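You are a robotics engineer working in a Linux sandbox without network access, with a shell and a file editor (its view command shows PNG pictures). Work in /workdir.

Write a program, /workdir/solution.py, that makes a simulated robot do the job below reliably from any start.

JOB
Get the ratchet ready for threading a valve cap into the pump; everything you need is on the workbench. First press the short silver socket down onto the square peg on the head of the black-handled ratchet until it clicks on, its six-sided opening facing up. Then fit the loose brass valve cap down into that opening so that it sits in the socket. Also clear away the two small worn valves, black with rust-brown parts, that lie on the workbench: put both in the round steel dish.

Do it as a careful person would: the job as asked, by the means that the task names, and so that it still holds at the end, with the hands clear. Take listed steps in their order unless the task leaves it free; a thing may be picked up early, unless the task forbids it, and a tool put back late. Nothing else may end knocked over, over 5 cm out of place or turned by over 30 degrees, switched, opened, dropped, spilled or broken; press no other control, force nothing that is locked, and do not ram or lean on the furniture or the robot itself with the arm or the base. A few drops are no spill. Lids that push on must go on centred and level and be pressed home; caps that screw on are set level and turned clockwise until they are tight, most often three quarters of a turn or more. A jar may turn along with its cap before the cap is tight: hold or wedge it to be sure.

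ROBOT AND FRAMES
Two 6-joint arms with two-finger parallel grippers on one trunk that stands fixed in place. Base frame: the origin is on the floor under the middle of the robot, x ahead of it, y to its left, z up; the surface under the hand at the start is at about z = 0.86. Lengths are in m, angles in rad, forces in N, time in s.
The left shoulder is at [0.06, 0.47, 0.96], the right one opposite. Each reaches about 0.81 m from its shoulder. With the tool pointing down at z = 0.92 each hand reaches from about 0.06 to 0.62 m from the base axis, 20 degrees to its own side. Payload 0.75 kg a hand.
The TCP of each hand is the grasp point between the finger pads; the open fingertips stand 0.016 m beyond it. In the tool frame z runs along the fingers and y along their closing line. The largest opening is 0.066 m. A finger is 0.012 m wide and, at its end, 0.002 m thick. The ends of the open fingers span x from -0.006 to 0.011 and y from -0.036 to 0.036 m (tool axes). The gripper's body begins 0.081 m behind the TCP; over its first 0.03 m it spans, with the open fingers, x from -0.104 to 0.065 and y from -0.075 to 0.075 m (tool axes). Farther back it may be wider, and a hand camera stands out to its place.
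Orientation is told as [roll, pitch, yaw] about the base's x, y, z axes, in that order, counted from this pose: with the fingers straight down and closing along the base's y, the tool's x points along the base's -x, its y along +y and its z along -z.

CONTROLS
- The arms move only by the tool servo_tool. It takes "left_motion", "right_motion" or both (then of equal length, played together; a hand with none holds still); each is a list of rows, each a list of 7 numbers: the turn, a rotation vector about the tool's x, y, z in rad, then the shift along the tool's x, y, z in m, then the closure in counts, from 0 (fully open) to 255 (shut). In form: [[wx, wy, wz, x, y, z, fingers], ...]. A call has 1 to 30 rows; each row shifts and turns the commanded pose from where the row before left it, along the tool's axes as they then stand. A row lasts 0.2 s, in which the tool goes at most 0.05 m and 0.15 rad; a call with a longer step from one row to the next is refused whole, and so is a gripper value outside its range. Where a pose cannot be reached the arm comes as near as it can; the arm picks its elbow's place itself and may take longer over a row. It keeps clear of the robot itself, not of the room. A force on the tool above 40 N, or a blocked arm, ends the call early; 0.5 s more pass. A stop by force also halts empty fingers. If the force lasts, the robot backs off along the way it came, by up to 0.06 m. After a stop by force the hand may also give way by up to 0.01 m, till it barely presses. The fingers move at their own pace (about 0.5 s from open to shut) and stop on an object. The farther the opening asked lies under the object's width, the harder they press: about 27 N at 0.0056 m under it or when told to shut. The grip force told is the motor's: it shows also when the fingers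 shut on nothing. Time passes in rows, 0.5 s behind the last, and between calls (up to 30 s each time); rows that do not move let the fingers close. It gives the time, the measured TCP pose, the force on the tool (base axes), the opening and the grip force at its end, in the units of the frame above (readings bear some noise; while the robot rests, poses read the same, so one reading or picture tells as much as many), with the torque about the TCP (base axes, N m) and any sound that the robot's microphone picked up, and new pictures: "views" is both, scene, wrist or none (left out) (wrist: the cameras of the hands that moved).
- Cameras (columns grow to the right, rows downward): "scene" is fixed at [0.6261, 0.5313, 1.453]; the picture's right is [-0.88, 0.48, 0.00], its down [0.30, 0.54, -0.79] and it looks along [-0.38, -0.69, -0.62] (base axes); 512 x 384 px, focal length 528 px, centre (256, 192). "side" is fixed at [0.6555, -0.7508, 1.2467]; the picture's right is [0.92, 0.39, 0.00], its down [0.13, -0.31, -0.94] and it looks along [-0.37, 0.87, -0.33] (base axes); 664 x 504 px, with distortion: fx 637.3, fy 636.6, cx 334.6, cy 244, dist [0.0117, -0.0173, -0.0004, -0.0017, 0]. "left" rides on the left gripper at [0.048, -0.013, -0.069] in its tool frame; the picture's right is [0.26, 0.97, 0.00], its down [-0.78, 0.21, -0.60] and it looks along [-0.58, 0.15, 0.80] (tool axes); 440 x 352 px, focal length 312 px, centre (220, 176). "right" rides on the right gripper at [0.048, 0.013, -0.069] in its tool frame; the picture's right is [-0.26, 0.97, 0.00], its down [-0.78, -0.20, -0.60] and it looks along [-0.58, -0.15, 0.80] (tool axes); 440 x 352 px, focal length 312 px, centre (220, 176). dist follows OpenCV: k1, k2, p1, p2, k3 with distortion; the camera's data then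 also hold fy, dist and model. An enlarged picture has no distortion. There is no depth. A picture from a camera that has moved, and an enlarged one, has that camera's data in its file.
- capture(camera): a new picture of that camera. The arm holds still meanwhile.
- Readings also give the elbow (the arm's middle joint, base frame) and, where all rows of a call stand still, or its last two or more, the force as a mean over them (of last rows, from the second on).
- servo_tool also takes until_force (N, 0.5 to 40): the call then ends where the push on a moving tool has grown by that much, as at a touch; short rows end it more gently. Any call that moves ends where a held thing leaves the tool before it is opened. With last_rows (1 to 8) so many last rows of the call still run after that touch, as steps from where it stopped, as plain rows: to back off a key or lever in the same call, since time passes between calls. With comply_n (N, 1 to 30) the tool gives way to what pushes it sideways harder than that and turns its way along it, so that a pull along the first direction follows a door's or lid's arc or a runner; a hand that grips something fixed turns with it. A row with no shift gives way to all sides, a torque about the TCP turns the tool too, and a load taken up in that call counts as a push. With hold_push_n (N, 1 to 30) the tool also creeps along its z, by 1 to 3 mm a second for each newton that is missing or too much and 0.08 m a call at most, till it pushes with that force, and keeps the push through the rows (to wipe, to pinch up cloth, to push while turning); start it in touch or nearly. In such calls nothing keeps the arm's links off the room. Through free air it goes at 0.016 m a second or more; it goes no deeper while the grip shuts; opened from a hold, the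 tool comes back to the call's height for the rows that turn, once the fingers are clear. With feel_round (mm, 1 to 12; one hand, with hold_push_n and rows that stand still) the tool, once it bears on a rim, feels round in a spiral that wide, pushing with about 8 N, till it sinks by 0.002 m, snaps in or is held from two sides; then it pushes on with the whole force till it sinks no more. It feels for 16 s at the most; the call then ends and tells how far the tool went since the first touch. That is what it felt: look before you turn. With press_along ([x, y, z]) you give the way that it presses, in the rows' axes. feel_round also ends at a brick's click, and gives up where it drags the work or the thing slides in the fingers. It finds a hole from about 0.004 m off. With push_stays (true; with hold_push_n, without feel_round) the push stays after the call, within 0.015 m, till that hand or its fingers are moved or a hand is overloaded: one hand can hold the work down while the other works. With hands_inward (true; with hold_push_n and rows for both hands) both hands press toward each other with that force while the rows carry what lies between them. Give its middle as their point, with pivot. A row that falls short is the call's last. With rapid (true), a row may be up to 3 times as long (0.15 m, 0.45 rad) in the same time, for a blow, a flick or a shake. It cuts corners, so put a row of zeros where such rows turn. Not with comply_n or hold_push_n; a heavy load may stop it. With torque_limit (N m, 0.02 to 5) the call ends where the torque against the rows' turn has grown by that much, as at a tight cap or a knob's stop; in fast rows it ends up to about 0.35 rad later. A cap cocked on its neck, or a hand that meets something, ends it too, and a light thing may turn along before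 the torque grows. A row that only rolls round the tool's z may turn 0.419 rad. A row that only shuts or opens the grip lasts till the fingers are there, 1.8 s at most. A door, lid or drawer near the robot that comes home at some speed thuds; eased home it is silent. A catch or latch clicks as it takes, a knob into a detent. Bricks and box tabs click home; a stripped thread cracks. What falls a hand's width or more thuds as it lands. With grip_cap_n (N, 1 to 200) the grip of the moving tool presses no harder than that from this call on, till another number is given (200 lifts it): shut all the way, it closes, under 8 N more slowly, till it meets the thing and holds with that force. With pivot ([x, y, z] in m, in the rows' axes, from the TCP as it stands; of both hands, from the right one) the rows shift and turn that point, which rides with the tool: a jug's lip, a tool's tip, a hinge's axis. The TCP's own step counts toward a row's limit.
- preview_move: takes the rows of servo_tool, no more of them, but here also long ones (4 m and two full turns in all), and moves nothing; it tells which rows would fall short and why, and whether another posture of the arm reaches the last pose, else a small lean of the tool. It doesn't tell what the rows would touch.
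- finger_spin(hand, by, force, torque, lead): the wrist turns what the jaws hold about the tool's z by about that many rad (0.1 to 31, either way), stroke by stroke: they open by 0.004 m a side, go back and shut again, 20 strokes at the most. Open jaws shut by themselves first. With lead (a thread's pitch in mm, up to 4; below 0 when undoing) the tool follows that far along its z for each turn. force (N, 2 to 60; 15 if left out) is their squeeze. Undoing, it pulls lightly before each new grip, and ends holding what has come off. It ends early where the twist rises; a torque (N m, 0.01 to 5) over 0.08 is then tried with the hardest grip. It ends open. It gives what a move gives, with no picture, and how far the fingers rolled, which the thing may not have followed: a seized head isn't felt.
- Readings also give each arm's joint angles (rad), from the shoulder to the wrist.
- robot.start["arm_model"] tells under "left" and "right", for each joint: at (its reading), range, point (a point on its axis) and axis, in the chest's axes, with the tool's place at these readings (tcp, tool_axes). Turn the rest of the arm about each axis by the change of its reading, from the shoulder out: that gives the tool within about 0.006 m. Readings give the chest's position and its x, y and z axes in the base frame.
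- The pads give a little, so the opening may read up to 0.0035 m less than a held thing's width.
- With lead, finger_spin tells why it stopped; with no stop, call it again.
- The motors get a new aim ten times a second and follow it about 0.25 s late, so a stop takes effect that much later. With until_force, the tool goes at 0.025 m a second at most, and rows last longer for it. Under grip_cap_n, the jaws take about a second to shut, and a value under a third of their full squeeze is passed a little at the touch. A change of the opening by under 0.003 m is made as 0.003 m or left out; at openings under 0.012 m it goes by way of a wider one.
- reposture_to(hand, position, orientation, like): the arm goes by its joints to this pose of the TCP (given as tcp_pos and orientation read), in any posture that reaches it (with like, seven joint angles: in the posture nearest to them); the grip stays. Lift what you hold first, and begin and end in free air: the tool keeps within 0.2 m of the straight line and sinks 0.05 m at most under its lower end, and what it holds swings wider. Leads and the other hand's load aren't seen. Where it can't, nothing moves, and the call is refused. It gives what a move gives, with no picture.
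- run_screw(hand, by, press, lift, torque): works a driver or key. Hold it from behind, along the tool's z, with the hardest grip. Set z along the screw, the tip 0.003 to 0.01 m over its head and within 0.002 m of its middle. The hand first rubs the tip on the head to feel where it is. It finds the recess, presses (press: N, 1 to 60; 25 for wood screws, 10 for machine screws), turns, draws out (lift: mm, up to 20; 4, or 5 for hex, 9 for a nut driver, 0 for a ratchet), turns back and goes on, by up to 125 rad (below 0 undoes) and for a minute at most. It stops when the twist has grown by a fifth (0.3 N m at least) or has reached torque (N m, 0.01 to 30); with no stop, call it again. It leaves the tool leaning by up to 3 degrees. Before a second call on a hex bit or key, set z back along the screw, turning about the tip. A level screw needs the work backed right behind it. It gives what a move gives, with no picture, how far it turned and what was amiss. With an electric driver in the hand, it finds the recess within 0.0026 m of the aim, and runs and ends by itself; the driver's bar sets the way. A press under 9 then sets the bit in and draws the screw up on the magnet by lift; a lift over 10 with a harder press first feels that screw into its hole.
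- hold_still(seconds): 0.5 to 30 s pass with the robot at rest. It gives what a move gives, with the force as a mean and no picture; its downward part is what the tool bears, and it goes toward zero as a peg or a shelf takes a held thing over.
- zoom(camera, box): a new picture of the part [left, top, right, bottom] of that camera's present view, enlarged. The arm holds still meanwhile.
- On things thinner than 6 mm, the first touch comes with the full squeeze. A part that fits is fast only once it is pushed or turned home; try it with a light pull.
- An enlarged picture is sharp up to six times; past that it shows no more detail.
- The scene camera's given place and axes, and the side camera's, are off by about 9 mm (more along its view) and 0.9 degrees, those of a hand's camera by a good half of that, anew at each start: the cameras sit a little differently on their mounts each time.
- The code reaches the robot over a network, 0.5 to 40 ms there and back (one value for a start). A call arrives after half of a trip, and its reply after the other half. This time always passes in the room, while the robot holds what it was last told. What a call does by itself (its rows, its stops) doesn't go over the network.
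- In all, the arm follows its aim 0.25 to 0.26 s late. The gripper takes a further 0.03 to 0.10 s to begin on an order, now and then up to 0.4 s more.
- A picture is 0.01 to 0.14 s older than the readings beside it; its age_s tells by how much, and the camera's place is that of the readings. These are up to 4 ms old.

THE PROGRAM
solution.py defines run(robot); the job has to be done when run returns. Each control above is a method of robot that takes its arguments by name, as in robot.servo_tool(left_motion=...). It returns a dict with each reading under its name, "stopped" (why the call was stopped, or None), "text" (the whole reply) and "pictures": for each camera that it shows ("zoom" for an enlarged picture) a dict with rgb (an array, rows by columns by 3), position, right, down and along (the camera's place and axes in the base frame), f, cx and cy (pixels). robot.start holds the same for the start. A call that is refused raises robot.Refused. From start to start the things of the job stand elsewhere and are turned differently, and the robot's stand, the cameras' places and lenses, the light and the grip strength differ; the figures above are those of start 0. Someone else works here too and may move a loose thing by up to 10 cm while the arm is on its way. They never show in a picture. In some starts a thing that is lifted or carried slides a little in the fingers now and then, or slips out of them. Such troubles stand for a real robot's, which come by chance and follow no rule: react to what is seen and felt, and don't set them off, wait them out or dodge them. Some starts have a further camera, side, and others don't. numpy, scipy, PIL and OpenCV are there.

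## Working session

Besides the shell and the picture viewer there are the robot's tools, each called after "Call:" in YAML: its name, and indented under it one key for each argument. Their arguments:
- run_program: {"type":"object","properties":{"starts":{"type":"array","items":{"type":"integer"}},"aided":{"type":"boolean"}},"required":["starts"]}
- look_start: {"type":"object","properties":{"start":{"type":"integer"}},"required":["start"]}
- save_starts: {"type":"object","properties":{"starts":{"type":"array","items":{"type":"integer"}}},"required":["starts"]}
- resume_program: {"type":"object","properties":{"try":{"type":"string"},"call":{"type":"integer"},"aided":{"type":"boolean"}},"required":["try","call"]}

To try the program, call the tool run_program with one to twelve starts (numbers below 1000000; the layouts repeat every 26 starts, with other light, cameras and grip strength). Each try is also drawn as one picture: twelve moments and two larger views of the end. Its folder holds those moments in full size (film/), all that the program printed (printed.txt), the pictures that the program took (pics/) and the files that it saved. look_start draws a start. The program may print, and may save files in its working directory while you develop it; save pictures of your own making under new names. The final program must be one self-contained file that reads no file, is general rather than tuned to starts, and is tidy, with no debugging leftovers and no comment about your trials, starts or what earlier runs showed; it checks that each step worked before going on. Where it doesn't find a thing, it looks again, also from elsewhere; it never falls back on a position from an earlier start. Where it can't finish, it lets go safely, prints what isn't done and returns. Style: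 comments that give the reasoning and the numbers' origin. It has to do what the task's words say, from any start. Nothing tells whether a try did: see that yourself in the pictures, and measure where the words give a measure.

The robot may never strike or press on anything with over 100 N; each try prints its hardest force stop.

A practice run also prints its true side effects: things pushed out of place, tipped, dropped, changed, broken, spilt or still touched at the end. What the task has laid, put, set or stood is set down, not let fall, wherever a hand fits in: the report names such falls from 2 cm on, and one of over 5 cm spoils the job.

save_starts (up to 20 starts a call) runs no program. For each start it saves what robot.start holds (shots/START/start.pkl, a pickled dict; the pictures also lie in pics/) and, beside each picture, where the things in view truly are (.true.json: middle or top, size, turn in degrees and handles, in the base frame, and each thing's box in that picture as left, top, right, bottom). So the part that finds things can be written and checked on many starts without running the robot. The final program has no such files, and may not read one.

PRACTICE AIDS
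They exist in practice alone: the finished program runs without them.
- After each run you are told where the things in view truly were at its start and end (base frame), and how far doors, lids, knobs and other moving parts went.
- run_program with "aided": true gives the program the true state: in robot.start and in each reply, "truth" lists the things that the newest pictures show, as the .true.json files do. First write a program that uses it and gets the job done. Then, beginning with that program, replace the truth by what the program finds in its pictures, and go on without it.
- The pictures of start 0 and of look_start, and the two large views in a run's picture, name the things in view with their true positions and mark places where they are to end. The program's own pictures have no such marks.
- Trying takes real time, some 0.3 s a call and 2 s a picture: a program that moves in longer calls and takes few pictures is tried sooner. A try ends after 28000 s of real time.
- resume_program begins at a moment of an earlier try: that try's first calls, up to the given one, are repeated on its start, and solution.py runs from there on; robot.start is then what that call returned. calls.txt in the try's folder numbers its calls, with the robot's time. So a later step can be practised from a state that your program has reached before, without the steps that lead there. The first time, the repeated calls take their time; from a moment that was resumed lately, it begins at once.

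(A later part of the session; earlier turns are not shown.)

```bash
cd /workdir && cat p5_bench.py; wc -l runs/062_start146/log.txt; grep -nE "fetch|aside|SETBACK|STOP|stop|HEARD|set down|opening" runs/062_start146/log.txt | cut -c1-230 | sed -E 's/ +/ /g' | head -80
```

```text
# ---------------------------------------------------------------- looking round the bench

class Bench:
    """What is known of the things on the bench, and the moves and looks that keep it up to date."""

    # Posts (x, y to the hand's own side, inward yaw) from which the two hands together see the whole bench.
    # A hand waits at the last one, out of the other's way.
    POSTS = [(0.32, 0.20, 1.4), (0.27, 0.12, 0.0), (0.27, 0.29, 0.0)]
    EYE = np.array([0.048, 0.0, -0.069])    # the camera's place in the tool frame
    GAZE = np.array([-0.05, 0.0, 0.095])    # a spot in the tool frame that shows between the open fingers, 0.19 m away

    def __init__(self, robot):
        self.hands = [Hand(robot, "left"), Hand(robot, "right")]
        self.ratchet = self.dish = self.washer = None
        self.peg = self.socket = self.cap = None    # the bare peg, the socket on it and the cap on that, if seen so
        self.stored = []                            # the valves in the dish
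        self.leads = []                             # what may be loose parts
        self.looks = []                             # where leads have been looked at, and from where
        self.surveys = 0

    def things(self, *but):
        known = [self.ratchet, self.dish, self.washer, self.socket, self.cap, *self.stored,
                 *(lead for lead in self.leads if lead.score > 0.3)]
        return [thing for thing in known if thing and thing not in but]

    def move(self, hand, tcp, axes):
        """Go to a pose. A load is carried low, and round what is tall: if it slips out, it does not fall far."""
        outline = np.vstack([hand_points(hand.opening), *([hand.held.hull()] if hand.held else [])])
        margin, step = (0.01, 0.025) if hand.held else (0.025, 0.04)
        edge = min(0.28, hand.tcp[0], tcp[0]) - 0.001       # nothing is carried out over the bench's edge
        choices = []
        for bow in (0, 0.06, -0.06):
            route = hand.route(tcp, axes, step, bow * heading(bearing(tcp - hand.tcp) + np.pi / 2))
            points = np.vstack([outline @ turned.T + at * [1, 1, 0] for at, turned in route])
            tops = np.full(len(points), BENCH + PEG_TOP)        # clears any loose part, seen or not
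            for thing in self.things(self.washer):
                aside, top = thing.extent(points)
                tops[aside < margin + 0.01] = tops[aside < margin + 0.01].clip(top + 0.005)
            height = (tops - points[:, 2]).max() + margin
            scrape = max(0.0, 0.015 - self.washer.extent(points)[0].min()) if self.washer else 0.0
            if not bow or all(at[0] > edge and hand.stretch(np.r_[at[:2], height], turned) < 0.572
                              for at, turned in route):
                cost = bool(hand.held) * max(height, hand.tcp[2], tcp[2]) + 0.1 * abs(bow) + 3 * scrape
                choices.append((cost, route, height))
        log('   move', [mm(c[0] - BENCH) for c in choices]) if hand.held else None  #D
        hand.travel(*min(choices, key=lambda choice: choice[0])[1:])

    def post(self, hand, x, y, yaw):
        tcp = np.array([x, -hand.mirror * y, BENCH + 0.27])
        if np.linalg.norm(hand.tcp - tcp) > 0.015:
            self.move(hand, tcp, hand_axes(hand.mirror * yaw, -0.1))
        if hand.closure:
            hand.fingers(FULL_OPENING)

    def park(self, but=None):
        for hand in self.hands:
            if hand is not but:
                self.post(hand, *self.POSTS[-1])

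    def survey(self):
        """Look over the whole bench, each time from somewhat different places."""
        nudge = 0.035 * min(self.surveys, 1) * heading(2.4 * self.surveys)
        self.surveys += 1
        charts = []
        for hand in self.hands:
            self.park(but=hand)
            shots = []
            for post in self.POSTS:
                self.post(hand, *(post + nudge))
                shots.append((hand.picture(), hand.tcp, hand.axes))
            hand.calibrate([picture for picture, _, _ in shots])
            charts += [Chart(hand.view_of(*shot)) for shot in shots]
        fixtures, self.leads = [], []
        for chart in charts:
            found = [thing for thing in chart.ratchets() + chart.dishes() if thing.score > SURE[thing.kind]]
            fixtures += found + [thing for thing in [locate_washer(chart.view)] if thing.score > SURE["washer"]]
            self.leads += chart.parts(found)
        # The washer stays where it is, and a close look tells the ratchet's place better than a survey does.
        fixtures += filter(None, [self.washer, self.ratchet])
        self.ratchet, self.washer = (likeliest(t for t in fixtures if t.kind == kind) for kind in ("ratchet", "washer"))
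        self.dish = likeliest(t for t in fixtures if t.kind == "dish") or self.dish
        log('survey', *[brief(t) for t in [self.ratchet, self.dish, self.washer] + sorted(self.leads, key=lambda t: -t.score)[:8] if t])  #D

    def hidden(self, place, tcp, axes):
        """Whether a known thing stands between a place and the camera of a hand at this pose."""
        sight = np.linspace(place + 0.005 * UP, tcp + axes @ self.EYE, 24)
        screens = (thing.extent(sight) for thing in self.things() if span(thing.foot, place) > 0.03)
        return any(np.any((aside < 0.01) & (sight[:, 2] < top + 0.01)) for aside, top in screens)

    def inspect(self, place, earlier=(), distance=1.0, leans=(-0.1, 0.1, 0.3)):
        """Bring a hand's camera close to a place, with nothing in the way and on another side than the earlier eyes."""
        def cost(way):
            side = bearing(way.tcp + way.axes @ self.EYE - place)
            turns = [nearest(side - bearing(eye - place), 0, 2 * np.pi) for eye in earlier[-2:]]
            sameness = sum((max(0.0, 2.1 - abs(angle)) / 0.35) ** 2 for angle in turns)
            flatness = 8 * (lean_of(way.axes) > max(leans) + 0.01)
            return way.cost + sameness + flatness + 30 * self.hidden(place, way.tcp, way.axes)

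        # Leaning by 0.5, a hand sees farther and stays well back from the place, but its view is too flat to be good.
        poses = [hand_axes(yaw, lean) for yaw in YAWS for lean in (*leans, 0.5)]
        ways = (way_at(hand, place + 0.02 * UP - distance * axes @ self.GAZE, axes, FULL_OPENING, self.things())
                for hand, axes in product(self.hands, poses))
        way = min(filter(None, ways), key=cost, default=None)
        if not way:
            raise Setback("a place cannot be looked at from close by")
        log('inspect', mm(place), way_text(way))  #D
        self.park(but=way.hand)
        self.move(way.hand, way.tcp, way.axes)
        if way.hand.closure:
            way.hand.fingers(FULL_OPENING)
        return way.hand

    def notice(self, view, place):
        """Put what a close look shows at the place instead of the older leads there; farther out it counts for less."""
        seen = Chart(view).parts([thing for thing in (self.ratchet, self.dish) if thing])
        fresh = [lead if span(lead.foot, place) < 0.06 else replace(lead, score=lead.score / 2) for lead in seen]
        self.leads = [lead for lead in self.leads if span(lead.foot, place) > 0.03] + fresh
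        log('  notice', *[brief(t) for t in fresh])  #D
        return fresh

    def in_dish(self, thing):
        return self.dish is not None and span(thing.foot, self.dish.foot) < DISH_RADIUS - 0.005

    def is_loose(self, thing):
        on_ratchet = self.ratchet and thing.kind != "valve" and self.ratchet.extent(thing.middle[None])[0][0] < 0.004
        return not on_ratchet and not self.in_dish(thing)

    def find(self, kind):
        """Look closely at the leads, the likeliest first and twice at the most, until one proves to be a loose part."""
        first = len(self.looks)

        def eyes_on(lead, since=0):
            return [eye for place, eye in self.looks[since:] if span(place, lead.foot) < 0.04]

        def promise(lead):      # from afar, a cap on its side and a valve can be taken for each other
            alike = {lead.kind, kind} == {"cap", "valve"}
            return lead.score * (1.0 if lead.kind == kind else 0.1 * alike)

        for _ in range(6):
            leads = [lead for lead in filter(self.is_loose, self.leads)
                     if promise(lead) and len(eyes_on(lead, first)) < 2]
            if not leads:
                break
            place = (lead := max(leads, key=promise)).foot
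            hand = self.inspect(place, eyes_on(lead))
            view = hand.look()
            self.looks.append((place, view.eye))
            near = likeliest(lead for lead in self.notice(view, place)
                             if lead.kind == kind and self.is_loose(lead) and span(lead.foot, place) < 0.06)
            if not near:
                continue
            part = identify(hand.close_up(near, 0.015), kind, near.foot)
            show('identify', view, part, near)  #D
            part = hand.sight(part, 0.003, any_yaw=True)
            if part.score > SURE[kind] and self.is_loose(part):
                self.leads = [lead for lead in self.leads
                              if span(lead.foot, part.middle) > (0.035 if lead.kind == kind else 0.02)]
                return part, hand.view
        raise Setback(f"no loose {kind} is to be seen")

    def examine_ratchet(self):
        """See what is on the ratchet's head. Anything but what was left there has to be seen from two sides."""
        if not self.ratchet:
            raise Setback("the ratchet is not to be seen")
        eyes, stages = [], [stage_of(self.socket, self.cap)]
        while len(eyes) < 4:
            hand = self.inspect(self.ratchet.foot + 0.015 * UP, eyes)
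            peg, socket, cap = read_head(hand, self.ratchet.foot)
            eyes.append(hand.view.eye)
            if peg or socket:
                stages.append(stage_of(socket, cap))
                if stages[-1] in stages[:-1]:
                    self.ratchet = replace(self.ratchet, foot=np.r_[(peg or socket).foot[:2], BENCH], score=1.0)
                    self.peg, self.socket, self.cap = peg, socket, cap
                    return stages[-1]
        self.ratchet = replace(self.ratchet, score=0.0)
        raise Setback("the head of the ratchet cannot be made out")

    def examine_dish(self):
        """Measure the dish and count the valves in it."""
        if not self.dish:
            raise Setback("the dish is not to be seen")
        view = self.inspect(self.dish.foot, distance=1.8, leans=(-0.1, 0.05)).look()    # steeply, past its wall
        self.dish = confirmed(locate(view, Thing("dish", np.r_[self.dish.foot[:2], BENCH]), 0.06))
        self.stored = valves_in(view, self.dish)
        log('  stored', *[brief(t) for t in self.stored])  #D


465 runs/062_start146/log.txt
23: 52 fetch socket(438,46,-14 t1 y-4 s0.50) direct [left yaw -45 lean 15 cost 0.4] best [left yaw -45 lean 15 cost 0.4]
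29: 68 opening 0.0274
58: 105 HEARD heard: snap
70: 124 fetch cap(402,226,-0 t6 y34 s0.66) direct [left yaw -26 lean 15 cost 0.1] best [left yaw -26 lean 15 cost 0.1]
72: 130 SETBACK the cap is not where it was
91: 170 fetch cap(443,259,5 t73 y99 s0.68) direct None best [left yaw 34 lean 22 cost 17.4]
97: 188 opening 0.0241
99: 190 aside [left yaw -30 lean 15 cost 10.1] cap(419,286,9 t79 y44 s0.62)
102: 202 set down [ 0.5 -1.7 -2.1]
107: 212 fetch cap(430,297,14 t77 y44 s0.64) direct None best [left yaw -29 lean 15 cost 36.0]
113: 229 opening 0.0241
115: 232 aside [left yaw -30 lean 15 cost 10.2] cap(420,286,8 t75 y38 s0.64)
118: 242 set down [ 0.5 -0.2 -2. ]
123: 251 fetch cap(416,300,4 t79 y45 s0.64) direct None best [left yaw -30 lean 15 cost 56.1]
129: 268 opening 0.0241
131: 270 aside [left yaw -30 lean 15 cost 10.0] cap(419,286,8 t77 y42 s0.64)
134: 279 set down [ 0.5 -0.5 -0.9]
139: 286 fetch cap(419,288,7 t77 y42 s0.65) direct None best [left yaw -31 lean 15 cost 76.2]
143: 298 opening 0.0241
145: 301 aside [left yaw -30 lean 15 cost 10.1] cap(419,286,8 t76 y42 s0.63)
148: 311 set down [ 2. 0.2 -2.3]
149: 313 SETBACK a part cannot be brought into a good place
169: 354 fetch cap(428,304,12 t78 y45 s0.63) direct None best [left yaw -28 lean 15 cost 16.0]
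175: 372 opening 0.0241
177: 374 aside [left yaw -30 lean 15 cost 10.1] cap(419,286,8 t76 y41 s0.64)
180: 385 set down [ 1.9 -0.4 -1.8]
185: 394 fetch cap(416,299,4 t79 y46 s0.64) direct None best [left yaw -29 lean 15 cost 36.1]
191: 411 opening 0.0241
193: 413 aside [left yaw -30 lean 15 cost 10.0] cap(419,286,8 t77 y42 s0.62)
196: 423 set down [ 2.1 -0.9 -2.4]
201: 430 fetch cap(423,287,12 t76 y43 s0.67) direct None best [left yaw -29 lean 15 cost 56.2]
205: 443 opening 0.0241
207: 445 aside [left yaw -30 lean 15 cost 10.1] cap(419,286,8 t76 y42 s0.63)
210: 454 set down [-0.4 -0.3 -1. ]
215: 464 fetch cap(427,299,13 t77 y45 s0.64) direct None best [left yaw -27 lean 15 cost 76.1]
221: 482 opening 0.0241
223: 484 aside [left yaw -30 lean 15 cost 10.1] cap(420,286,8 t76 y41 s0.62)
226: 494 set down [ 0.7 -1.6 -2.2]
227: 496 SETBACK a part cannot be brought into a good place
246: 539 fetch cap(414,298,3 t79 y47 s0.62) direct None best [left yaw -28 lean 15 cost 16.0]
252: 555 opening 0.0241
254: 558 aside [left yaw -30 lean 15 cost 10.1] cap(420,286,8 t76 y41 s0.62)
257: 568 set down [ 1.7 -1.5 -2. ]
262: 574 fetch cap(423,286,12 t76 y42 s0.67) direct None best [left yaw -30 lean 15 cost 36.2]
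266: 587 opening 0.0241
268: 589 aside [left yaw -30 lean 15 cost 10.0] cap(419,286,8 t78 y43 s0.63)
271: 599 set down [ 2.3 -0.5 -2.2]
276: 610 fetch cap(429,300,13 t77 y45 s0.65) direct None best [left yaw -28 lean 15 cost 56.0]
282: 628 opening 0.0241
284: 630 aside [left yaw -30 lean 15 cost 10.1] cap(419,286,8 t76 y42 s0.62)
287: 640 set down [ 2.4 -0.4 -2.1]
292: 649 fetch cap(412,300,1 t79 y47 s0.64) direct None best [left yaw -28 lean -20 cost 76.9]
298: 668 SETBACK stopped in row 4 (left hand): the force on the tool passed its limit at 43 N (the readings are from after the stop); the commanded pose is now the measured one
315: 709 fetch cap(425,297,7 t77 y44 s0.66) direct None best [left yaw -28 lean 15 cost 16.0]
318: 717 SETBACK stopped in row 6 (left hand): the force on the tool passed its limit at 57 N (the readings are from after the stop); the commanded pose is now the measured one
336: 761 fetch cap(421,304,7 t78 y46 s0.62) direct None best [left yaw 62 lean 15 cost 28.4]
341: 774 SETBACK stopped in row 4 (left hand): the force on the tool passed its limit at 43 N (the readings are from after the stop); the commanded pose is now the measured one
357: 819 fetch cap(410,299,3 t80 y43 s0.61) direct None best [left yaw -122 lean 15 cost 29.0]
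360: 828 SETBACK stopped in row 6 (left hand): the force on the tool passed its limit at 46 N (the readings are from after the stop); the commanded pose is now the measured one
377: 870 fetch cap(418,300,7 t76 y43 s0.70) direct None best [left yaw 62 lean -20 cost 29.9]
382: 881 SETBACK stopped in row 6 (left hand): the force on the tool passed its limit at 47 N (the readings are from after the stop); the commanded pose is now the measured one
400: 928 fetch cap(409,304,10 t78 y47 s0.64) direct None best [left yaw -117 lean 48 cost 30.1]
403: 945 SETBACK the cap is not where it was
420: 989 fetch cap(392,298,-2 t78 y45 s0.64) direct None best [left yaw -118 lean -20 cost 30.1]
425: 1000 SETBACK the cap is not where it was
433: 1014 fetch valve(302,-75,7 t1 y15 s0.63) direct [right yaw 60 lean 5 cost 0.5] best [right yaw 60 lean 5 cost 0.5]
437: 1030 opening 0.0151
443: 1046 set down [ 0.3 2.4 -1.6]
451: 1060 fetch valve(360,12,7 t1 y71 s0.68) direct [right yaw -225 lean 30 cost 8.8] best [right yaw -225 lean 30 cost 8.8]
455: 1079 opening 0.0148
461: 1098 set down [3.4 4.9 3.6]
```

```bash
cd /workdir && ls runs/062_start146 | head; sed -n 1,22p runs/062_start146/log.txt | cut -c1-260 | sed -E 's/ +/ /g'; sed -n 60,104p runs/062_start146/log.txt | cut -c1-260 | sed -E 's/ +/ /g'
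```

```text
calls.txt
data.pkl
film
film.png
log.txt
pics
printed.txt
solution.py
 14 calib left [ 2.5 -3.1 -1.8] 0.56
 27 calib right [-9.1 2.2 7.4] 0.72
 27 #5 locate dish(420,-202,-12 t4 y0 s0.74) d [ -6.1 8.1 -12. ] | off true [ -7. 16. -12.] tilt 0
 27 #5 locate dish(507,-180,8 t0 y2 s0.31) d [-45.2 14.1 7.9] | off true [81. 39. 8.] tilt 0
 27 #5 locate dish(436,-209,5 t2 y-0 s0.86) d [-7.4 -3.8 5.1] | off true [ 9. 10. 5.] tilt 0
 27 #5 locate dish(437,-207,7 t2 y-2 s0.85) d [-16. 1.5 7.3] | off true [10. 11. 7.] tilt 0
 27 #5 locate dish(437,-214,8 t2 y1 s0.64) d [-18.1 10.3 8. ] | off true [10. 5. 8.] tilt 0
 27 survey ratchet(325,1,0 t0 y84 s0.86) dish(436,-209,5 t2 y-0 s0.86) washer(528,-128,102 t92 y167 s0.91) valve(308,-51,0 t0 y0 s1.00) valve(370,26,0 t0 y0 s1.00) valve(312,-79,0 t0 y0 s1.00) valve(368,9,0 t0 y0 s1.00) cap(403,248,0 t0 y0 s1.00) valve(370,1
 27 inspect [325.4 0.7 875. ] [left yaw -60 lean 17 cost 0.0]
 32 #6 locate peg(313,-11,-1 t1 y-0 s0.55) d [-12.2 -11.3 -0.9] | off true [ 2. -3. -1.] tilt None
 32 #7 locate peg(315,-10,-1 t5 y1 s0.66) d [ 1.4 0.9 -0.2] | off true [ 2. -3. -1.] tilt None
 32 inspect [453.7 43.5 860. ] [left yaw -45 lean 17 cost 0.0]
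 36 notice socket(447,35,0 t0 y0 s1.00)
 36 #9 identify socket(443,40,0 t2 y-3 s0.39) d [-3.7 4.2 0.4] | off true [ 0. -3. 0.] tilt 0
 36 #10 locate socket(444,39,0 t3 y-5 s0.48) d [ 1.3 -0.2 -0.3] | off true [ 1. -4. 0.] tilt 0
 36 inspect [444.2 39.4 860.2] [right yaw 75 lean 17 cost 0.2]
 43 #11 locate socket(445,52,1 t3 y3 s0.61) d [ 0.4 12.8 0.6] | off true [2. 9. 1.] tilt 0
 43 #12 locate socket(445,53,0 t3 y4 s0.64) d [ 0.1 0.5 -0.4] | off true [ 2. 10. 0.] tilt 0
 43 inspect [444.7 52.7 860.3] [left yaw -105 lean 17 cost 2.0]
 52 #13 locate socket(441,53,-8 t2 y-0 s0.41) d [-4. 0.7 -8. ] | off true [-2. 10. -8.] tilt 0
 52 #14 locate socket(438,46,-14 t1 y-4 s0.50) d [-2.6 -7.4 -6. ] | off true [ -4. 3. -14.] tilt 0
 52 votes [ -4.8 -12.6 -10.7 -8.8 -3.6 5.6]
 106 inspect [315.9 -16.3 875. ] [right yaw 60 lean 17 cost 0.0]
 116 #35 locate peg(363,15,-9 t1 y26 s0.39) d [47.4 31.6 -8.6] | off true [52. 28. -9.] tilt None
 116 #36 locate peg(368,20,-16 t1 y25 s0.32) d [ 4.5 4.8 -7.8] | off true [ 57. 33. -16.] tilt None
 116 #37 locate socket(312,-3,27 t2 y0 s0.58) d [-3.6 13. 4.6] | off true [ 1. 10. 5.] tilt 0
 116 #38 locate socket(312,-4,27 t2 y-1 s0.60) d [-0.1 -0.5 0.2] | off true [0. 9. 5.] tilt 0
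 116 #38 locate socket(312,-4,27 t2 y-21 s0.53) d [ 0. -0. -0.] | off true [0. 9. 5.] tilt 0
 116 inspect [402.9 248.4 860. ] [left yaw -30 lean 17 cost 0.0]
 124 notice cap(397,230,0 t0 y0 s0.84) cap(413,218,0 t0 y0 s0.89)
 124 #40 identify cap(402,226,-0 t5 y34 s0.63) d [-11.1 7.8 -0.1] | off true [ 2. -2. -1.] tilt 0
 124 #41 locate cap(402,226,-0 t6 y34 s0.66) d [ 0.2 0.2 -0.1] | off true [ 2. -2. -1.] tilt 0
 124 fetch cap(402,226,-0 t6 y34 s0.66) direct [left yaw -26 lean 15 cost 0.1] best [left yaw -26 lean 15 cost 0.1]
 130 #42 locate cap(375,209,-7 t6 y35 s0.00) d [-27.3 -16.8 -6.9] | off true [-79. -59. -5.] tilt 78
 130 SETBACK the cap is not where it was
 144 calib left [ 2.5 -2.6 -2.1] 0.58
 156 calib right [-9. 2. 7.6] 0.74
 156 #48 locate dish(405,-185,7 t1 y1 s0.57) d [-20.7 26.4 6.6] | off true [-21. 34. 7.] tilt 0
 156 #48 locate dish(577,-124,-0 t1 y-1 s0.38) d [ 0.4 39. -0.3] | off true [151. 95. -0.] tilt 0
 156 #48 locate dish(436,-208,5 t3 y1 s0.85) d [-8.4 -2.1 5.2] | off true [ 9. 11. 5.] tilt 0
 156 #48 locate dish(439,-207,7 t3 y-0 s0.84) d [-17.3 2.3 7.3] | off true [12. 11. 7.] tilt 0
 156 #48 locate dish(438,-214,8 t3 y1 s0.56) d [-20.4 12.1 8.4] | off true [10. 4. 8.] tilt 0
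 156 survey ratchet(312,-4,0 t0 y84 s1.00) dish(436,-208,5 t3 y1 s0.85) washer(528,-128,102 t92 y-176 s0.92) valve(305,-51,0 t0 y0 s1.00) valve(367,25,0 t0 y0 s1.00) valve(311,-78,0 t0 y0 s1.00) valve(367,12,0 t0 y0 s1.00) cap(460,281,0 t0 y0 s0.99) cap(501,2
 156 inspect [312.1 -3.9 875. ] [right yaw 60 lean 17 cost 0.0]
 162 #49 locate peg(362,15,-8 t0 y26 s0.36) d [50.3 18.8 -8. ] | off true [52. 28. -8.] tilt None
 162 #50 locate peg(357,8,-1 t1 y27 s0.39) d [-5.4 -6.6 6.7] | off true [46. 22. -1.] tilt None
 162 #51 locate socket(312,-3,27 t2 y-1 s0.60) d [0.2 0.8 5. ] | off true [ 1. 10. 5.] tilt 0
 162 #52 locate socket(312,-3,27 t3 y-2 s0.62) d [-0.1 -0.2 0.1] | off true [ 0. 10. 5.] tilt 0
 162 #52 locate socket(312,-3,27 t2 y-21 s0.58) d [ 0.1 0. -0.2] | off true [ 1. 10. 5.] tilt 0
 162 inspect [459.6 280.9 860. ] [left yaw -30 lean 17 cost 0.0]
 170 notice cap(447,272,0 t0 y0 s0.95)
 170 #54 identify cap(442,259,5 t74 y100 s0.66) d [ -4.2 -13.3 4.9] | off true [-1. -1. -2.] tilt 78
 170 #55 locate cap(443,259,5 t73 y99 s0.68) d [ 0.3 -0.1 -0.4] | off true [-0. -1. -2.] tilt 78
 170 fetch cap(443,259,5 t73 y99 s0.68) direct None best [left yaw 34 lean 22 cost 17.4]
 177 #56 locate cap(452,259,13 t71 y97 s0.63) d [ 9.7 -0.2 8.9] | off true [ 9. -2. 7.] tilt 78
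 177 #57 locate cap(452,259,13 t72 y97 s0.65) d [ 0.1 0. -0. ] | off true [ 9. -2. 7.] tilt 78
 179 #58 locate cap(453,261,13 t72 y98 s0.65) d [ 0.4 2.3 -0.1] | off true [10. 1. 7.] tilt 78
 179 #59 locate cap(453,261,13 t72 y98 s0.65) d [ 0. 0. -0.1] | off true [10. 1. 7.] tilt 78
 185 #60 locate cap(449,258,11 t72 y98 s0.62) d [-3.4 -3. -2.2] | off true [ 6. -2. 5.] tilt 78
 188 opening 0.0241
 190 #61 load cap(449,257,23 t72 y98 s0.62) d [ 0. -0.5 -0.1] | off true [ 7. -1. 5.] tilt 78
 190 aside [left yaw -30 lean 15 cost 10.1] cap(419,286,9 t79 y44 s0.62)
 190 move [65.6, 71.6, 96.6]
 197 #62 load cap(419,288,28 t80 y44 s0.60) d [-0. -0.3 0.1] | off true [ 3. -3. -0.] tilt 80
 202 set down [ 0.5 -1.7 -2.1]
 204 inspect [430. 280. 860.] [left yaw 75 lean 6 cost 3.8]
 212 notice cap(445,294,0 t0 y0 s0.97)
```

```bash
cd /workdir && cat vt.py | head -70; ls runs/062_start146/film | head -20
```

```text
from tools import *
def log(*a): print(*a)
def mm(v): return (np.array(v)*1e3).round(1)
_show=show
def show(*a): pass
exec(''.join(open(f).read() for f in ('p0_head.py','p1_arm.py','p2_plan.py','p3_fit.py','p4_see.py')))
np.set_printoptions(legacy='1.25',suppress=True,linewidth=200,precision=2)
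def draw(view,items,box=None,scale=2,gain=1.0):
    im=np.clip(view.rgb*gain,0,255).astype(np.uint8)
    if box is None: box=(0,0,im.shape[1],im.shape[0])
    M=np.float32([[scale,0,-scale*box[0]],[0,scale,-scale*box[1]]])
    im=cv2.warpAffine(im,M,(int(scale*(box[2]-box[0])),int(scale*(box[3]-box[1]))),flags=cv2.INTER_CUBIC)
    for k,fit in enumerate(items):
        _,px,_=SHAPES[fit.kind].outline(view,fit.axes,fit.foot)
        for p in px: cv2.circle(im,tuple(np.round((p-box[:2])*scale*8).astype(int).clip(-99999,99999).tolist()),8,[(255,0,0),(0,255,255),(0,255,0)][k%3],-1,cv2.LINE_AA,3)
    return im
def crop(view,items,size=220,m=1.25,gain=1.3):
    f=items[0];_,px,_=SHAPES[f.kind].outline(view,f.axes,f.foot);c=(px.min(0)+px.max(0))/2;h=np.ptp(px,axis=0).max()/2*m
    b=np.r_[c-h,c+h];return draw(view,items,b,size/(b[2]-b[0]),gain)
MOUNTS=pickle.load(open('mounts.pkl','rb'))
def view_of(d,detail=None,mask=False):
    h=Hand.__new__(Hand);h.held=d['held'] and Thing(*d['held']);h.opening=d['opening']
    if 'seen' in d: h.fingers_seen=Thing('fingers',*d['seen'])
    else: x=MOUNTS[d['id'].split('#')[0].replace('s','_start')+d['arm']];h.fingers_seen=Thing('fingers',x[:3],turn(x[3:]))
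    return h.view_of(d['pic'],d['tcp'],d['axes'],(detail or Hand.DETAIL)*d['depth'] if 'depth' in d else np.inf,mask)
NM={'socket':'wrench socket','cap':'brass valve cap','valve':'worn valve','dish':'steel parts dish','peg':'ratchet wrench drive','ratchet':'ratchet wrench drive'}
def true_of(d,kind,near=None):
    l=[t for t in d['truth'] if t['name']==NM[kind]]
    if not l: return None
    return min(l,key=lambda t:span(t['centre'],d['tcp'] if near is None else near))
00_0s.png
01_37s.png
02_85s.png
03_120s.png
04_189s.png
05_263s.png
06_404s.png
07_558s.png
08_692s.png
09_809s.png
10_997s.png
11_1110s.png
```

View /workdir/runs/062_start146/film.png

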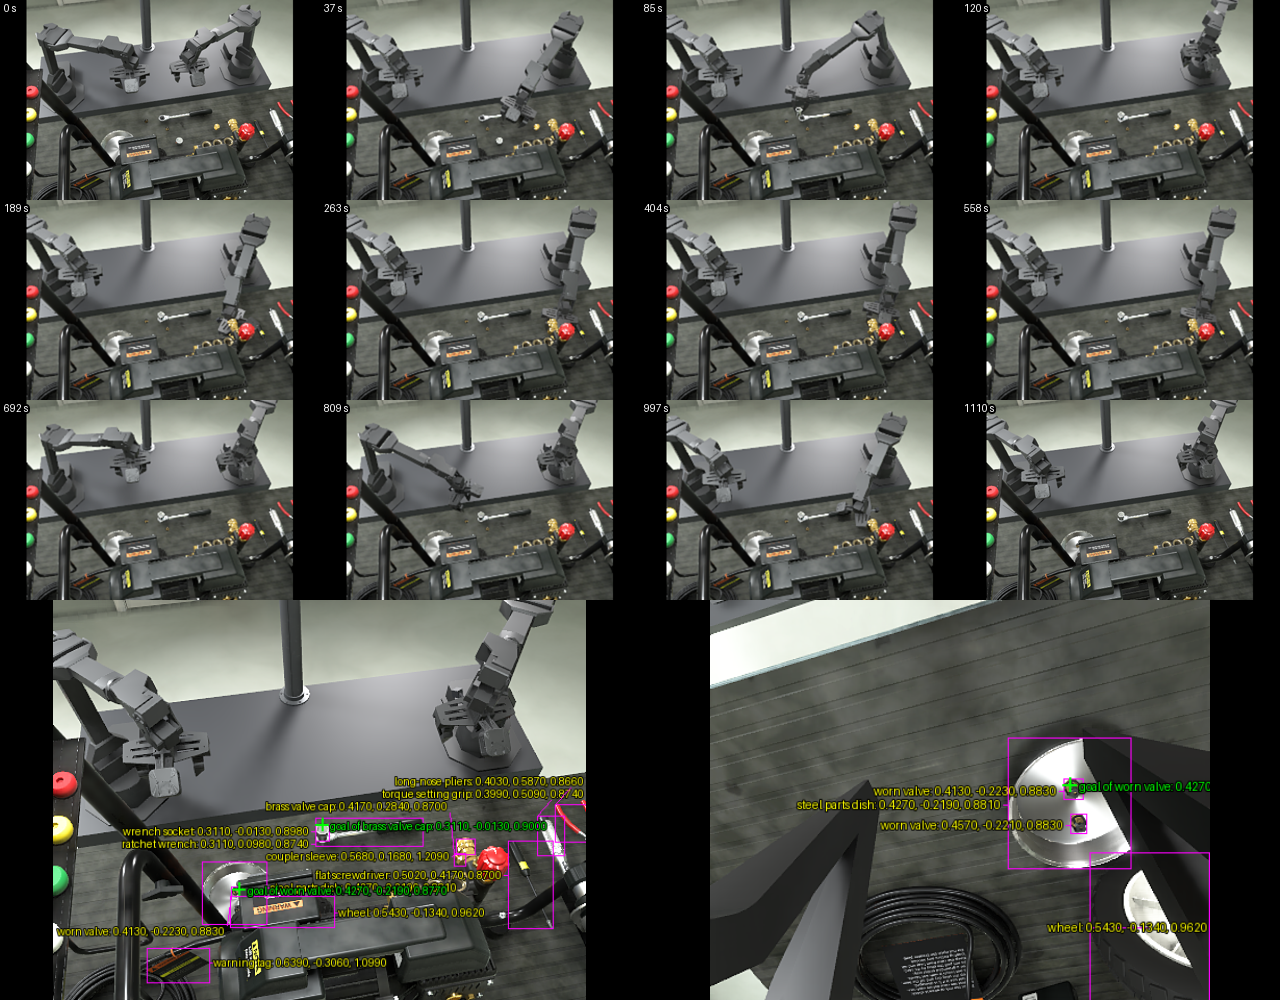

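```bash
cd /workdir && sed -n 104,150p runs/062_start146/log.txt | cut -c1-200 | sed -E 's/ +/ /g' | grep -v "locate dish"; grep -o "washer([^)]*)" runs/062_start146/log.txt; sed -n 288,300p runs/062_start146/log.txt | cut -c1-200 | sed -E 's/ +/ /g';  sed -n 312,319p runs/062_start146/log.txt | cut -c1-200 | sed -E 's/ +/ /g'
```

```text
 212 notice cap(445,294,0 t0 y0 s0.97)
 212 #64 identify cap(430,297,13 t77 y43 s0.61) d [-14.8 2.9 13.3] | off true [16. 8. 6.] tilt 78
 212 #65 locate cap(430,297,14 t77 y44 s0.64) d [ 0. -0.2 0.3] | off true [16. 8. 6.] tilt 78
 212 fetch cap(430,297,14 t77 y44 s0.64) direct None best [left yaw -29 lean 15 cost 36.0]
 220 #66 locate cap(420,291,6 t79 y43 s0.50) d [-10.3 -5.8 -7.3] | off true [ 5. 2. -1.] tilt 78
 220 #67 locate cap(420,291,6 t80 y44 s0.56) d [ 0.1 -0. 0.1] | off true [ 5. 2. -1.] tilt 78
 222 #68 locate cap(419,289,7 t77 y41 s0.63) d [-0.6 -2.4 0.3] | off true [ 4. -0. -0.] tilt 78
 222 #69 locate cap(419,289,7 t77 y41 s0.64) d [ 0.1 0. -0. ] | off true [ 4. -0. -0.] tilt 78
 227 #70 locate cap(418,285,7 t77 y40 s0.64) d [-1.5 -3.8 -0.2] | off true [ 3. -4. -1.] tilt 78
 229 opening 0.0241
 232 #71 load cap(417,285,18 t75 y37 s0.64) d [ 0.3 -1.3 -0.1] | off true [ 4. -3. -0.] tilt 77
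 232 aside [left yaw -30 lean 15 cost 10.2] cap(420,286,8 t75 y38 s0.64)
 232 move [65.0, 71.0, 71.0]
 236 #72 load cap(418,287,28 t76 y39 s0.61) d [-0. 0.2 -0.2] | off true [ 3. -3. 0.] tilt 77
 242 set down [ 0.5 -0.2 -2. ]
 243 inspect [430. 280. 860.] [left yaw -135 lean -6 cost 4.4]
 251 notice valve(357,75,0 t0 y0 s0.50) cap(431,295,0 t0 y0 s0.92)
 251 #74 identify cap(416,300,5 t79 y45 s0.62) d [-15.2 4.7 5. ] | off true [ 1. 10. -2.] tilt 78
 251 #75 locate cap(416,300,4 t79 y45 s0.64) d [-0.1 -0.2 -0.6] | off true [ 0. 10. -3.] tilt 78
 251 fetch cap(416,300,4 t79 y45 s0.64) direct None best [left yaw -30 lean 15 cost 56.1]
 259 #76 locate cap(419,289,7 t77 y41 s0.61) d [ 3.2 -10.4 2.4] | off true [ 4. -1. -0.] tilt 78
 259 #77 locate cap(419,289,7 t76 y40 s0.65) d [ 0.2 -0. -0.2] | off true [ 4. -1. -0.] tilt 78
 261 #78 locate cap(420,290,7 t77 y41 s0.65) d [1.2 0.9 0.5] | off true [ 5. -0. 0.] tilt 78
 261 #79 locate cap(420,290,7 t77 y41 s0.65) d [ 0. 0. -0.] | off true [ 5. -0. -0.] tilt 78
 265 #80 locate cap(418,287,7 t77 y40 s0.63) d [-2.1 -3.5 -0.4] | off true [ 3. -4. -0.] tilt 78
 268 opening 0.0241
 270 #81 load cap(418,287,17 t77 y40 s0.64) d [ 0.4 -0.7 -0. ] | off true [ 3. -4. -1.] tilt 78
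 270 aside [left yaw -30 lean 15 cost 10.0] cap(419,286,8 t77 y42 s0.64)
 270 move [65.9, 71.9, 71.9]
 275 #82 load cap(420,287,28 t77 y42 s0.63) d [ 0.1 -0.1 0.4] | off true [ 4. -3. -0.] tilt 78
 279 set down [ 0.5 -0.5 -0.9]
 281 inspect [430. 280. 860.] [left yaw -30 lean 17 cost 0.0]
 286 notice cap(429,283,0 t0 y0 s0.93)
 286 #84 identify cap(419,289,7 t76 y41 s0.63) d [-10.3 6. 7.3] | off true [ 3. -2. 0.] tilt 77
 286 #85 locate cap(419,288,7 t77 y42 s0.65) d [ 0.7 -0.3 -0.6] | off true [ 4. -2. -0.] tilt 77
 286 fetch cap(419,288,7 t77 y42 s0.65) direct None best [left yaw -31 lean 15 cost 76.2]
 292 #86 locate cap(421,290,7 t77 y42 s0.62) d [1.7 1.4 0.7] | off true [ 5. -1. 0.] tilt 77
 292 #87 locate cap(421,290,7 t77 y42 s0.65) d [ 0.1 -0. -0.1] | off true [ 6. -1. 0.] tilt 77
 296 #88 locate cap(419,287,6 t76 y40 s0.64) d [-1.7 -3. -0.9] | off true [ 4. -4. -1.] tilt 77
 298 opening 0.0241
 301 #89 load cap(419,285,18 t76 y41 s0.63) d [ 0.3 -0.9 0.1] | off true [ 3. -4. -1.] tilt 78
 301 aside [left yaw -30 lean 15 cost 10.1] cap(419,286,8 t76 y42 s0.63)
 301 move [65.1, 71.1, 71.1]
 305 #90 load cap(419,286,27 t76 y41 s0.61) d [-0.1 0.3 -0.1] | off true [ 3. -4. 0.] tilt 77
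 311 set down [ 2. 0.2 -2.3]
 313 SETBACK a part cannot be brought into a good place
 327 calib left [ 2.9 -3.2 -2.1] 0.59
washer(528,-128,102 t92 y167 s0.91)
washer(528,-128,102 t92 y-176 s0.92)
washer(528,-128,102 t92 y-176 s0.92)
washer(528,-128,102 t92 y-176 s0.92)
washer(528,-128,102 t92 y-176 s0.92)
washer(528,-128,102 t92 y-176 s0.92)
washer(529,-128,102 t92 y-174 s0.92)
washer(529,-128,102 t92 y-174 s0.92)
washer(529,-128,102 t92 y-174 s0.92)
washer(529,-128,102 t92 y-174 s0.92)
 642 inspect [430. 280. 860.] [left yaw -120 lean 6 cost 3.2]
 649 notice valve(359,90,0 t0 y0 s0.50) cap(427,302,0 t0 y0 s0.90)
 649 #178 identify cap(412,301,2 t79 y47 s0.57) d [-14.8 -1.8 2.4] | off true [-3. 10. -5.] tilt 78
 649 #179 locate cap(412,300,1 t79 y47 s0.64) d [-0.4 -0.7 -1.8] | off true [-3. 9. -7.] tilt 78
 649 fetch cap(412,300,1 t79 y47 s0.64) direct None best [left yaw -28 lean -20 cost 76.9]
 658 #180 locate cap(423,294,6 t77 y44 s0.71) d [11.3 -5.7 4.9] | off true [ 8. 4. -2.] tilt 78
 658 #181 locate cap(423,294,5 t77 y44 s0.75) d [ 0.1 0.1 -0.3] | off true [ 8. 4. -2.] tilt 78
 660 #182 locate cap(423,295,4 t78 y45 s0.61) d [ 0.2 1. -1.1] | off true [ 8. 5. -3.] tilt 78
 660 #183 locate cap(423,295,4 t78 y45 s0.62) d [0. 0. 0.3] | off true [ 8. 5. -3.] tilt 78
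 665 #184 locate cap(423,294,4 t77 y44 s0.76) d [-0.3 -1.7 -0.2] | off true [ 8. 3. -3.] tilt 78
 668 SETBACK stopped in row 4 (left hand): the force on the tool passed its limit at 43 N (the readings are from after the stop); the commanded pose is now the measured one
 683 calib left [ 2.2 -3. -2.1] 0.58
 696 calib right [-9. 2.2 7.6] 0.75
 709 notice cap(437,290,0 t0 y0 s0.89)
 709 #196 identify cap(425,297,7 t77 y44 s0.65) d [-12.3 6.3 6.8] | off true [10. 6. -0.] tilt 78
 709 #197 locate cap(425,297,7 t77 y44 s0.66) d [-0.2 -0.1 0.3] | off true [10. 6. -0.] tilt 78
 709 fetch cap(425,297,7 t77 y44 s0.66) direct None best [left yaw -28 lean 15 cost 16.0]
 715 #198 locate cap(421,290,7 t77 y43 s0.61) d [-3.8 -6.2 0.3] | off true [ 6. -1. 0.] tilt 78
 715 #199 locate cap(421,290,7 t77 y43 s0.65) d [ 0.1 0.1 -0.1] | off true [ 6. -1. 0.] tilt 78
 717 SETBACK stopped in row 6 (left hand): the force on the tool passed its limit at 57 N (the readings are from after the stop); the commanded pose is now the measured one
 732 calib left [ 2.4 -2.9 -1.8] 0.58
```

```bash
cd /workdir && awk '{print}' runs/062_start146/calls.txt | sed -n 1,3p | cut -c1-300; grep -nE " 66[0-9]\.[0-9]| 71[4-8]\.[0-9]" runs/062_start146/calls.txt | cut -c1-260 | head -30; cat d2_dev.py | head -120
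```

```text
1 1.8 s servo_tool
2 5.5 s servo_tool
3 6.5 s hold_still
631:631 661.7 s servo_tool
632:632 663.0 s servo_tool
633:633 664.4 s servo_tool
634:634 665.4 s hold_still
635:635 665.5 s zoom
636:636 666.8 s servo_tool
637:637 668.4 s servo_tool
638:638 669.9 s servo_tool
674:674 714.2 s servo_tool
675:675 715.3 s hold_still
676:676 715.3 s zoom
677:677 715.4 s zoom
678:678 717.4 s servo_tool

import builtins, pickle, time, traceback
_LOG=open('log.txt','w')
NOW={'clock':0,'truth':None}
def log(*a): builtins.print('%5.0f'%NOW['clock'],*a,file=_LOG,flush=True)
np.set_printoptions(legacy='1.25',suppress=True,linewidth=200)
def mm(v): return (np.array(v)*1e3).round(1)
NM={'socket':'wrench socket','cap':'brass valve cap','valve':'worn valve','dish':'steel parts dish','peg':'ratchet wrench drive','ratchet':'ratchet wrench drive'}
DATA=[]
def brief(t): return '%s(%.0f,%.0f,%.0f t%.0f y%.0f s%.2f)'%(t.kind,*t.foot[:2]*1e3,(t.foot[2]-BENCH)*1e3,np.degrees(t.tilt),np.degrees(t.yaw),t.score)
def way_text(w): return w and '[%s yaw %.0f lean %.0f cost %.1f]'%(w.hand.name,np.degrees(bearing(w.axes[:,1])-np.pi/2),np.degrees(lean_of(w.axes)),w.cost)
def keep(hand,reply):
    NOW['truth']=reply.get('truth');p=dict(reply['pictures'].get('zoom') or reply['pictures'][hand.name])
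    DATA.append(dict(tag='',arm=hand.name,pic=p,tcp=hand.tcp,axes=hand.axes,opening=hand.opening,truth=reply.get('truth'),clock=NOW['clock'],fits=[],hand=hand,held=hand.held and (hand.held.kind,hand.held.foot,hand.held.axes)))
    DATA[-1]['seen']=hand.fingers_seen and (hand.fingers_seen.foot,hand.fingers_seen.axes)
def true(kind,near):
    l=[t for t in NOW['truth'] or [] if t['name']==NM[kind]]
    return min(l,key=lambda t:span(t['centre'],near),default=None)
def show(tag,view,fit,prior,shape=None):
    if fit.kind=='dish' and shape is None and fit.score<0.3: return
    t=true(fit.kind,fit.foot);x=''
    if t:
        c=np.array(t['centre']);m=fit.middle if fit.kind in KINDS else fit.at(0.027 if fit.kind=='peg' else 0.021)
        x='| off true %s tilt %s'%(mm(m-c).round(),t.get('tilt'))
    log('   #%d'%(len(DATA)-1),tag,brief(fit),'d',mm(fit.foot-prior.foot),x)
    DATA[-1]['fits'].append((tag,fit.kind,fit.foot,fit.axes,fit.score,prior.foot,prior.axes,'head' if shape is CAP_HEAD else 'on' if shape is HALF_HIDDEN['socket'] else 'out' if shape is MOUNTED_OUTSIDE else 'on' if shape is MOUNTED else 'close' if shape is DISH_CLOSE else None))
def trace(tag,hand,target,top,outward):
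    U=heading(bearing(hand.axes[:,1])-np.pi/2 if target.kind!='peg' else outward);M=np.array([U,np.cross(UP,U),UP]).T;R=turn(np.cross(target.axis,UP));x=''
    e=1e3*(R@(hand.load.foot-target.at(top)))@M
    NOW['truth']=NOW.get('last');a,b=true(hand.held.kind,hand.tcp),true(target.kind,hand.tcp)
    if a and b:
        d=1e3*(np.array(a['centre'])-KINDS[hand.held.kind].height/2*(R@hand.load.axis)-np.array(b['centre'])-(0.0055 if target.kind=='peg' else 0.016)*UP)@M
        x='| true %.0f %.0f %.0f tilt %s yaw %.0f'%(*d,a.get('tilt'),nearest(a['yaw']-(5.5+b['now']+(true('wrench',hand.tcp) or {'yaw':-90})['yaw']+90 if target.kind=='peg' else b['yaw']),0,90 if target.kind=='peg' else 60))
        if tag=='hover':
            f=lambda t:'(%.1f %.1f %.1f)'%tuple(1e3*(R@(hand.load.foot-t.at(top)))@M-d)
            x+=' ERR '+target.kind+' '+' '.join(f(t) for t in NOW['sightings'])+' final '+f(target)
    log('    ',tag,'%.1f %.1f %.1f'%tuple(e),x)
NM['wrench']='ratchet wrench'
_read=Arm.read
def read(self,reply):
    NOW['clock']=reply['clock'];NOW['last']=reply.get('truth')
    if 'heard' in reply['text']: log('     HEARD',reply['text'][reply['text'].index('heard'):][:60].split('\n')[0])
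    _read(self,reply)
Arm.read=read
_run=run
def run(robot):
    try: _run(robot)
    except Exception:
        log(traceback.format_exc()[-900:]);print('CRASH')
    log('END cpu %.0f'%time.process_time())
    for d in DATA:
        h=d.pop('hand');d['pic']['png']=cv2.imencode('.png',d['pic'].pop('rgb'))[1]
        if not d['seen']: d['seen']=(h.fingers_seen.foot,h.fingers_seen.axes)
    pickle.dump(DATA,open('data.pkl','wb'))
```

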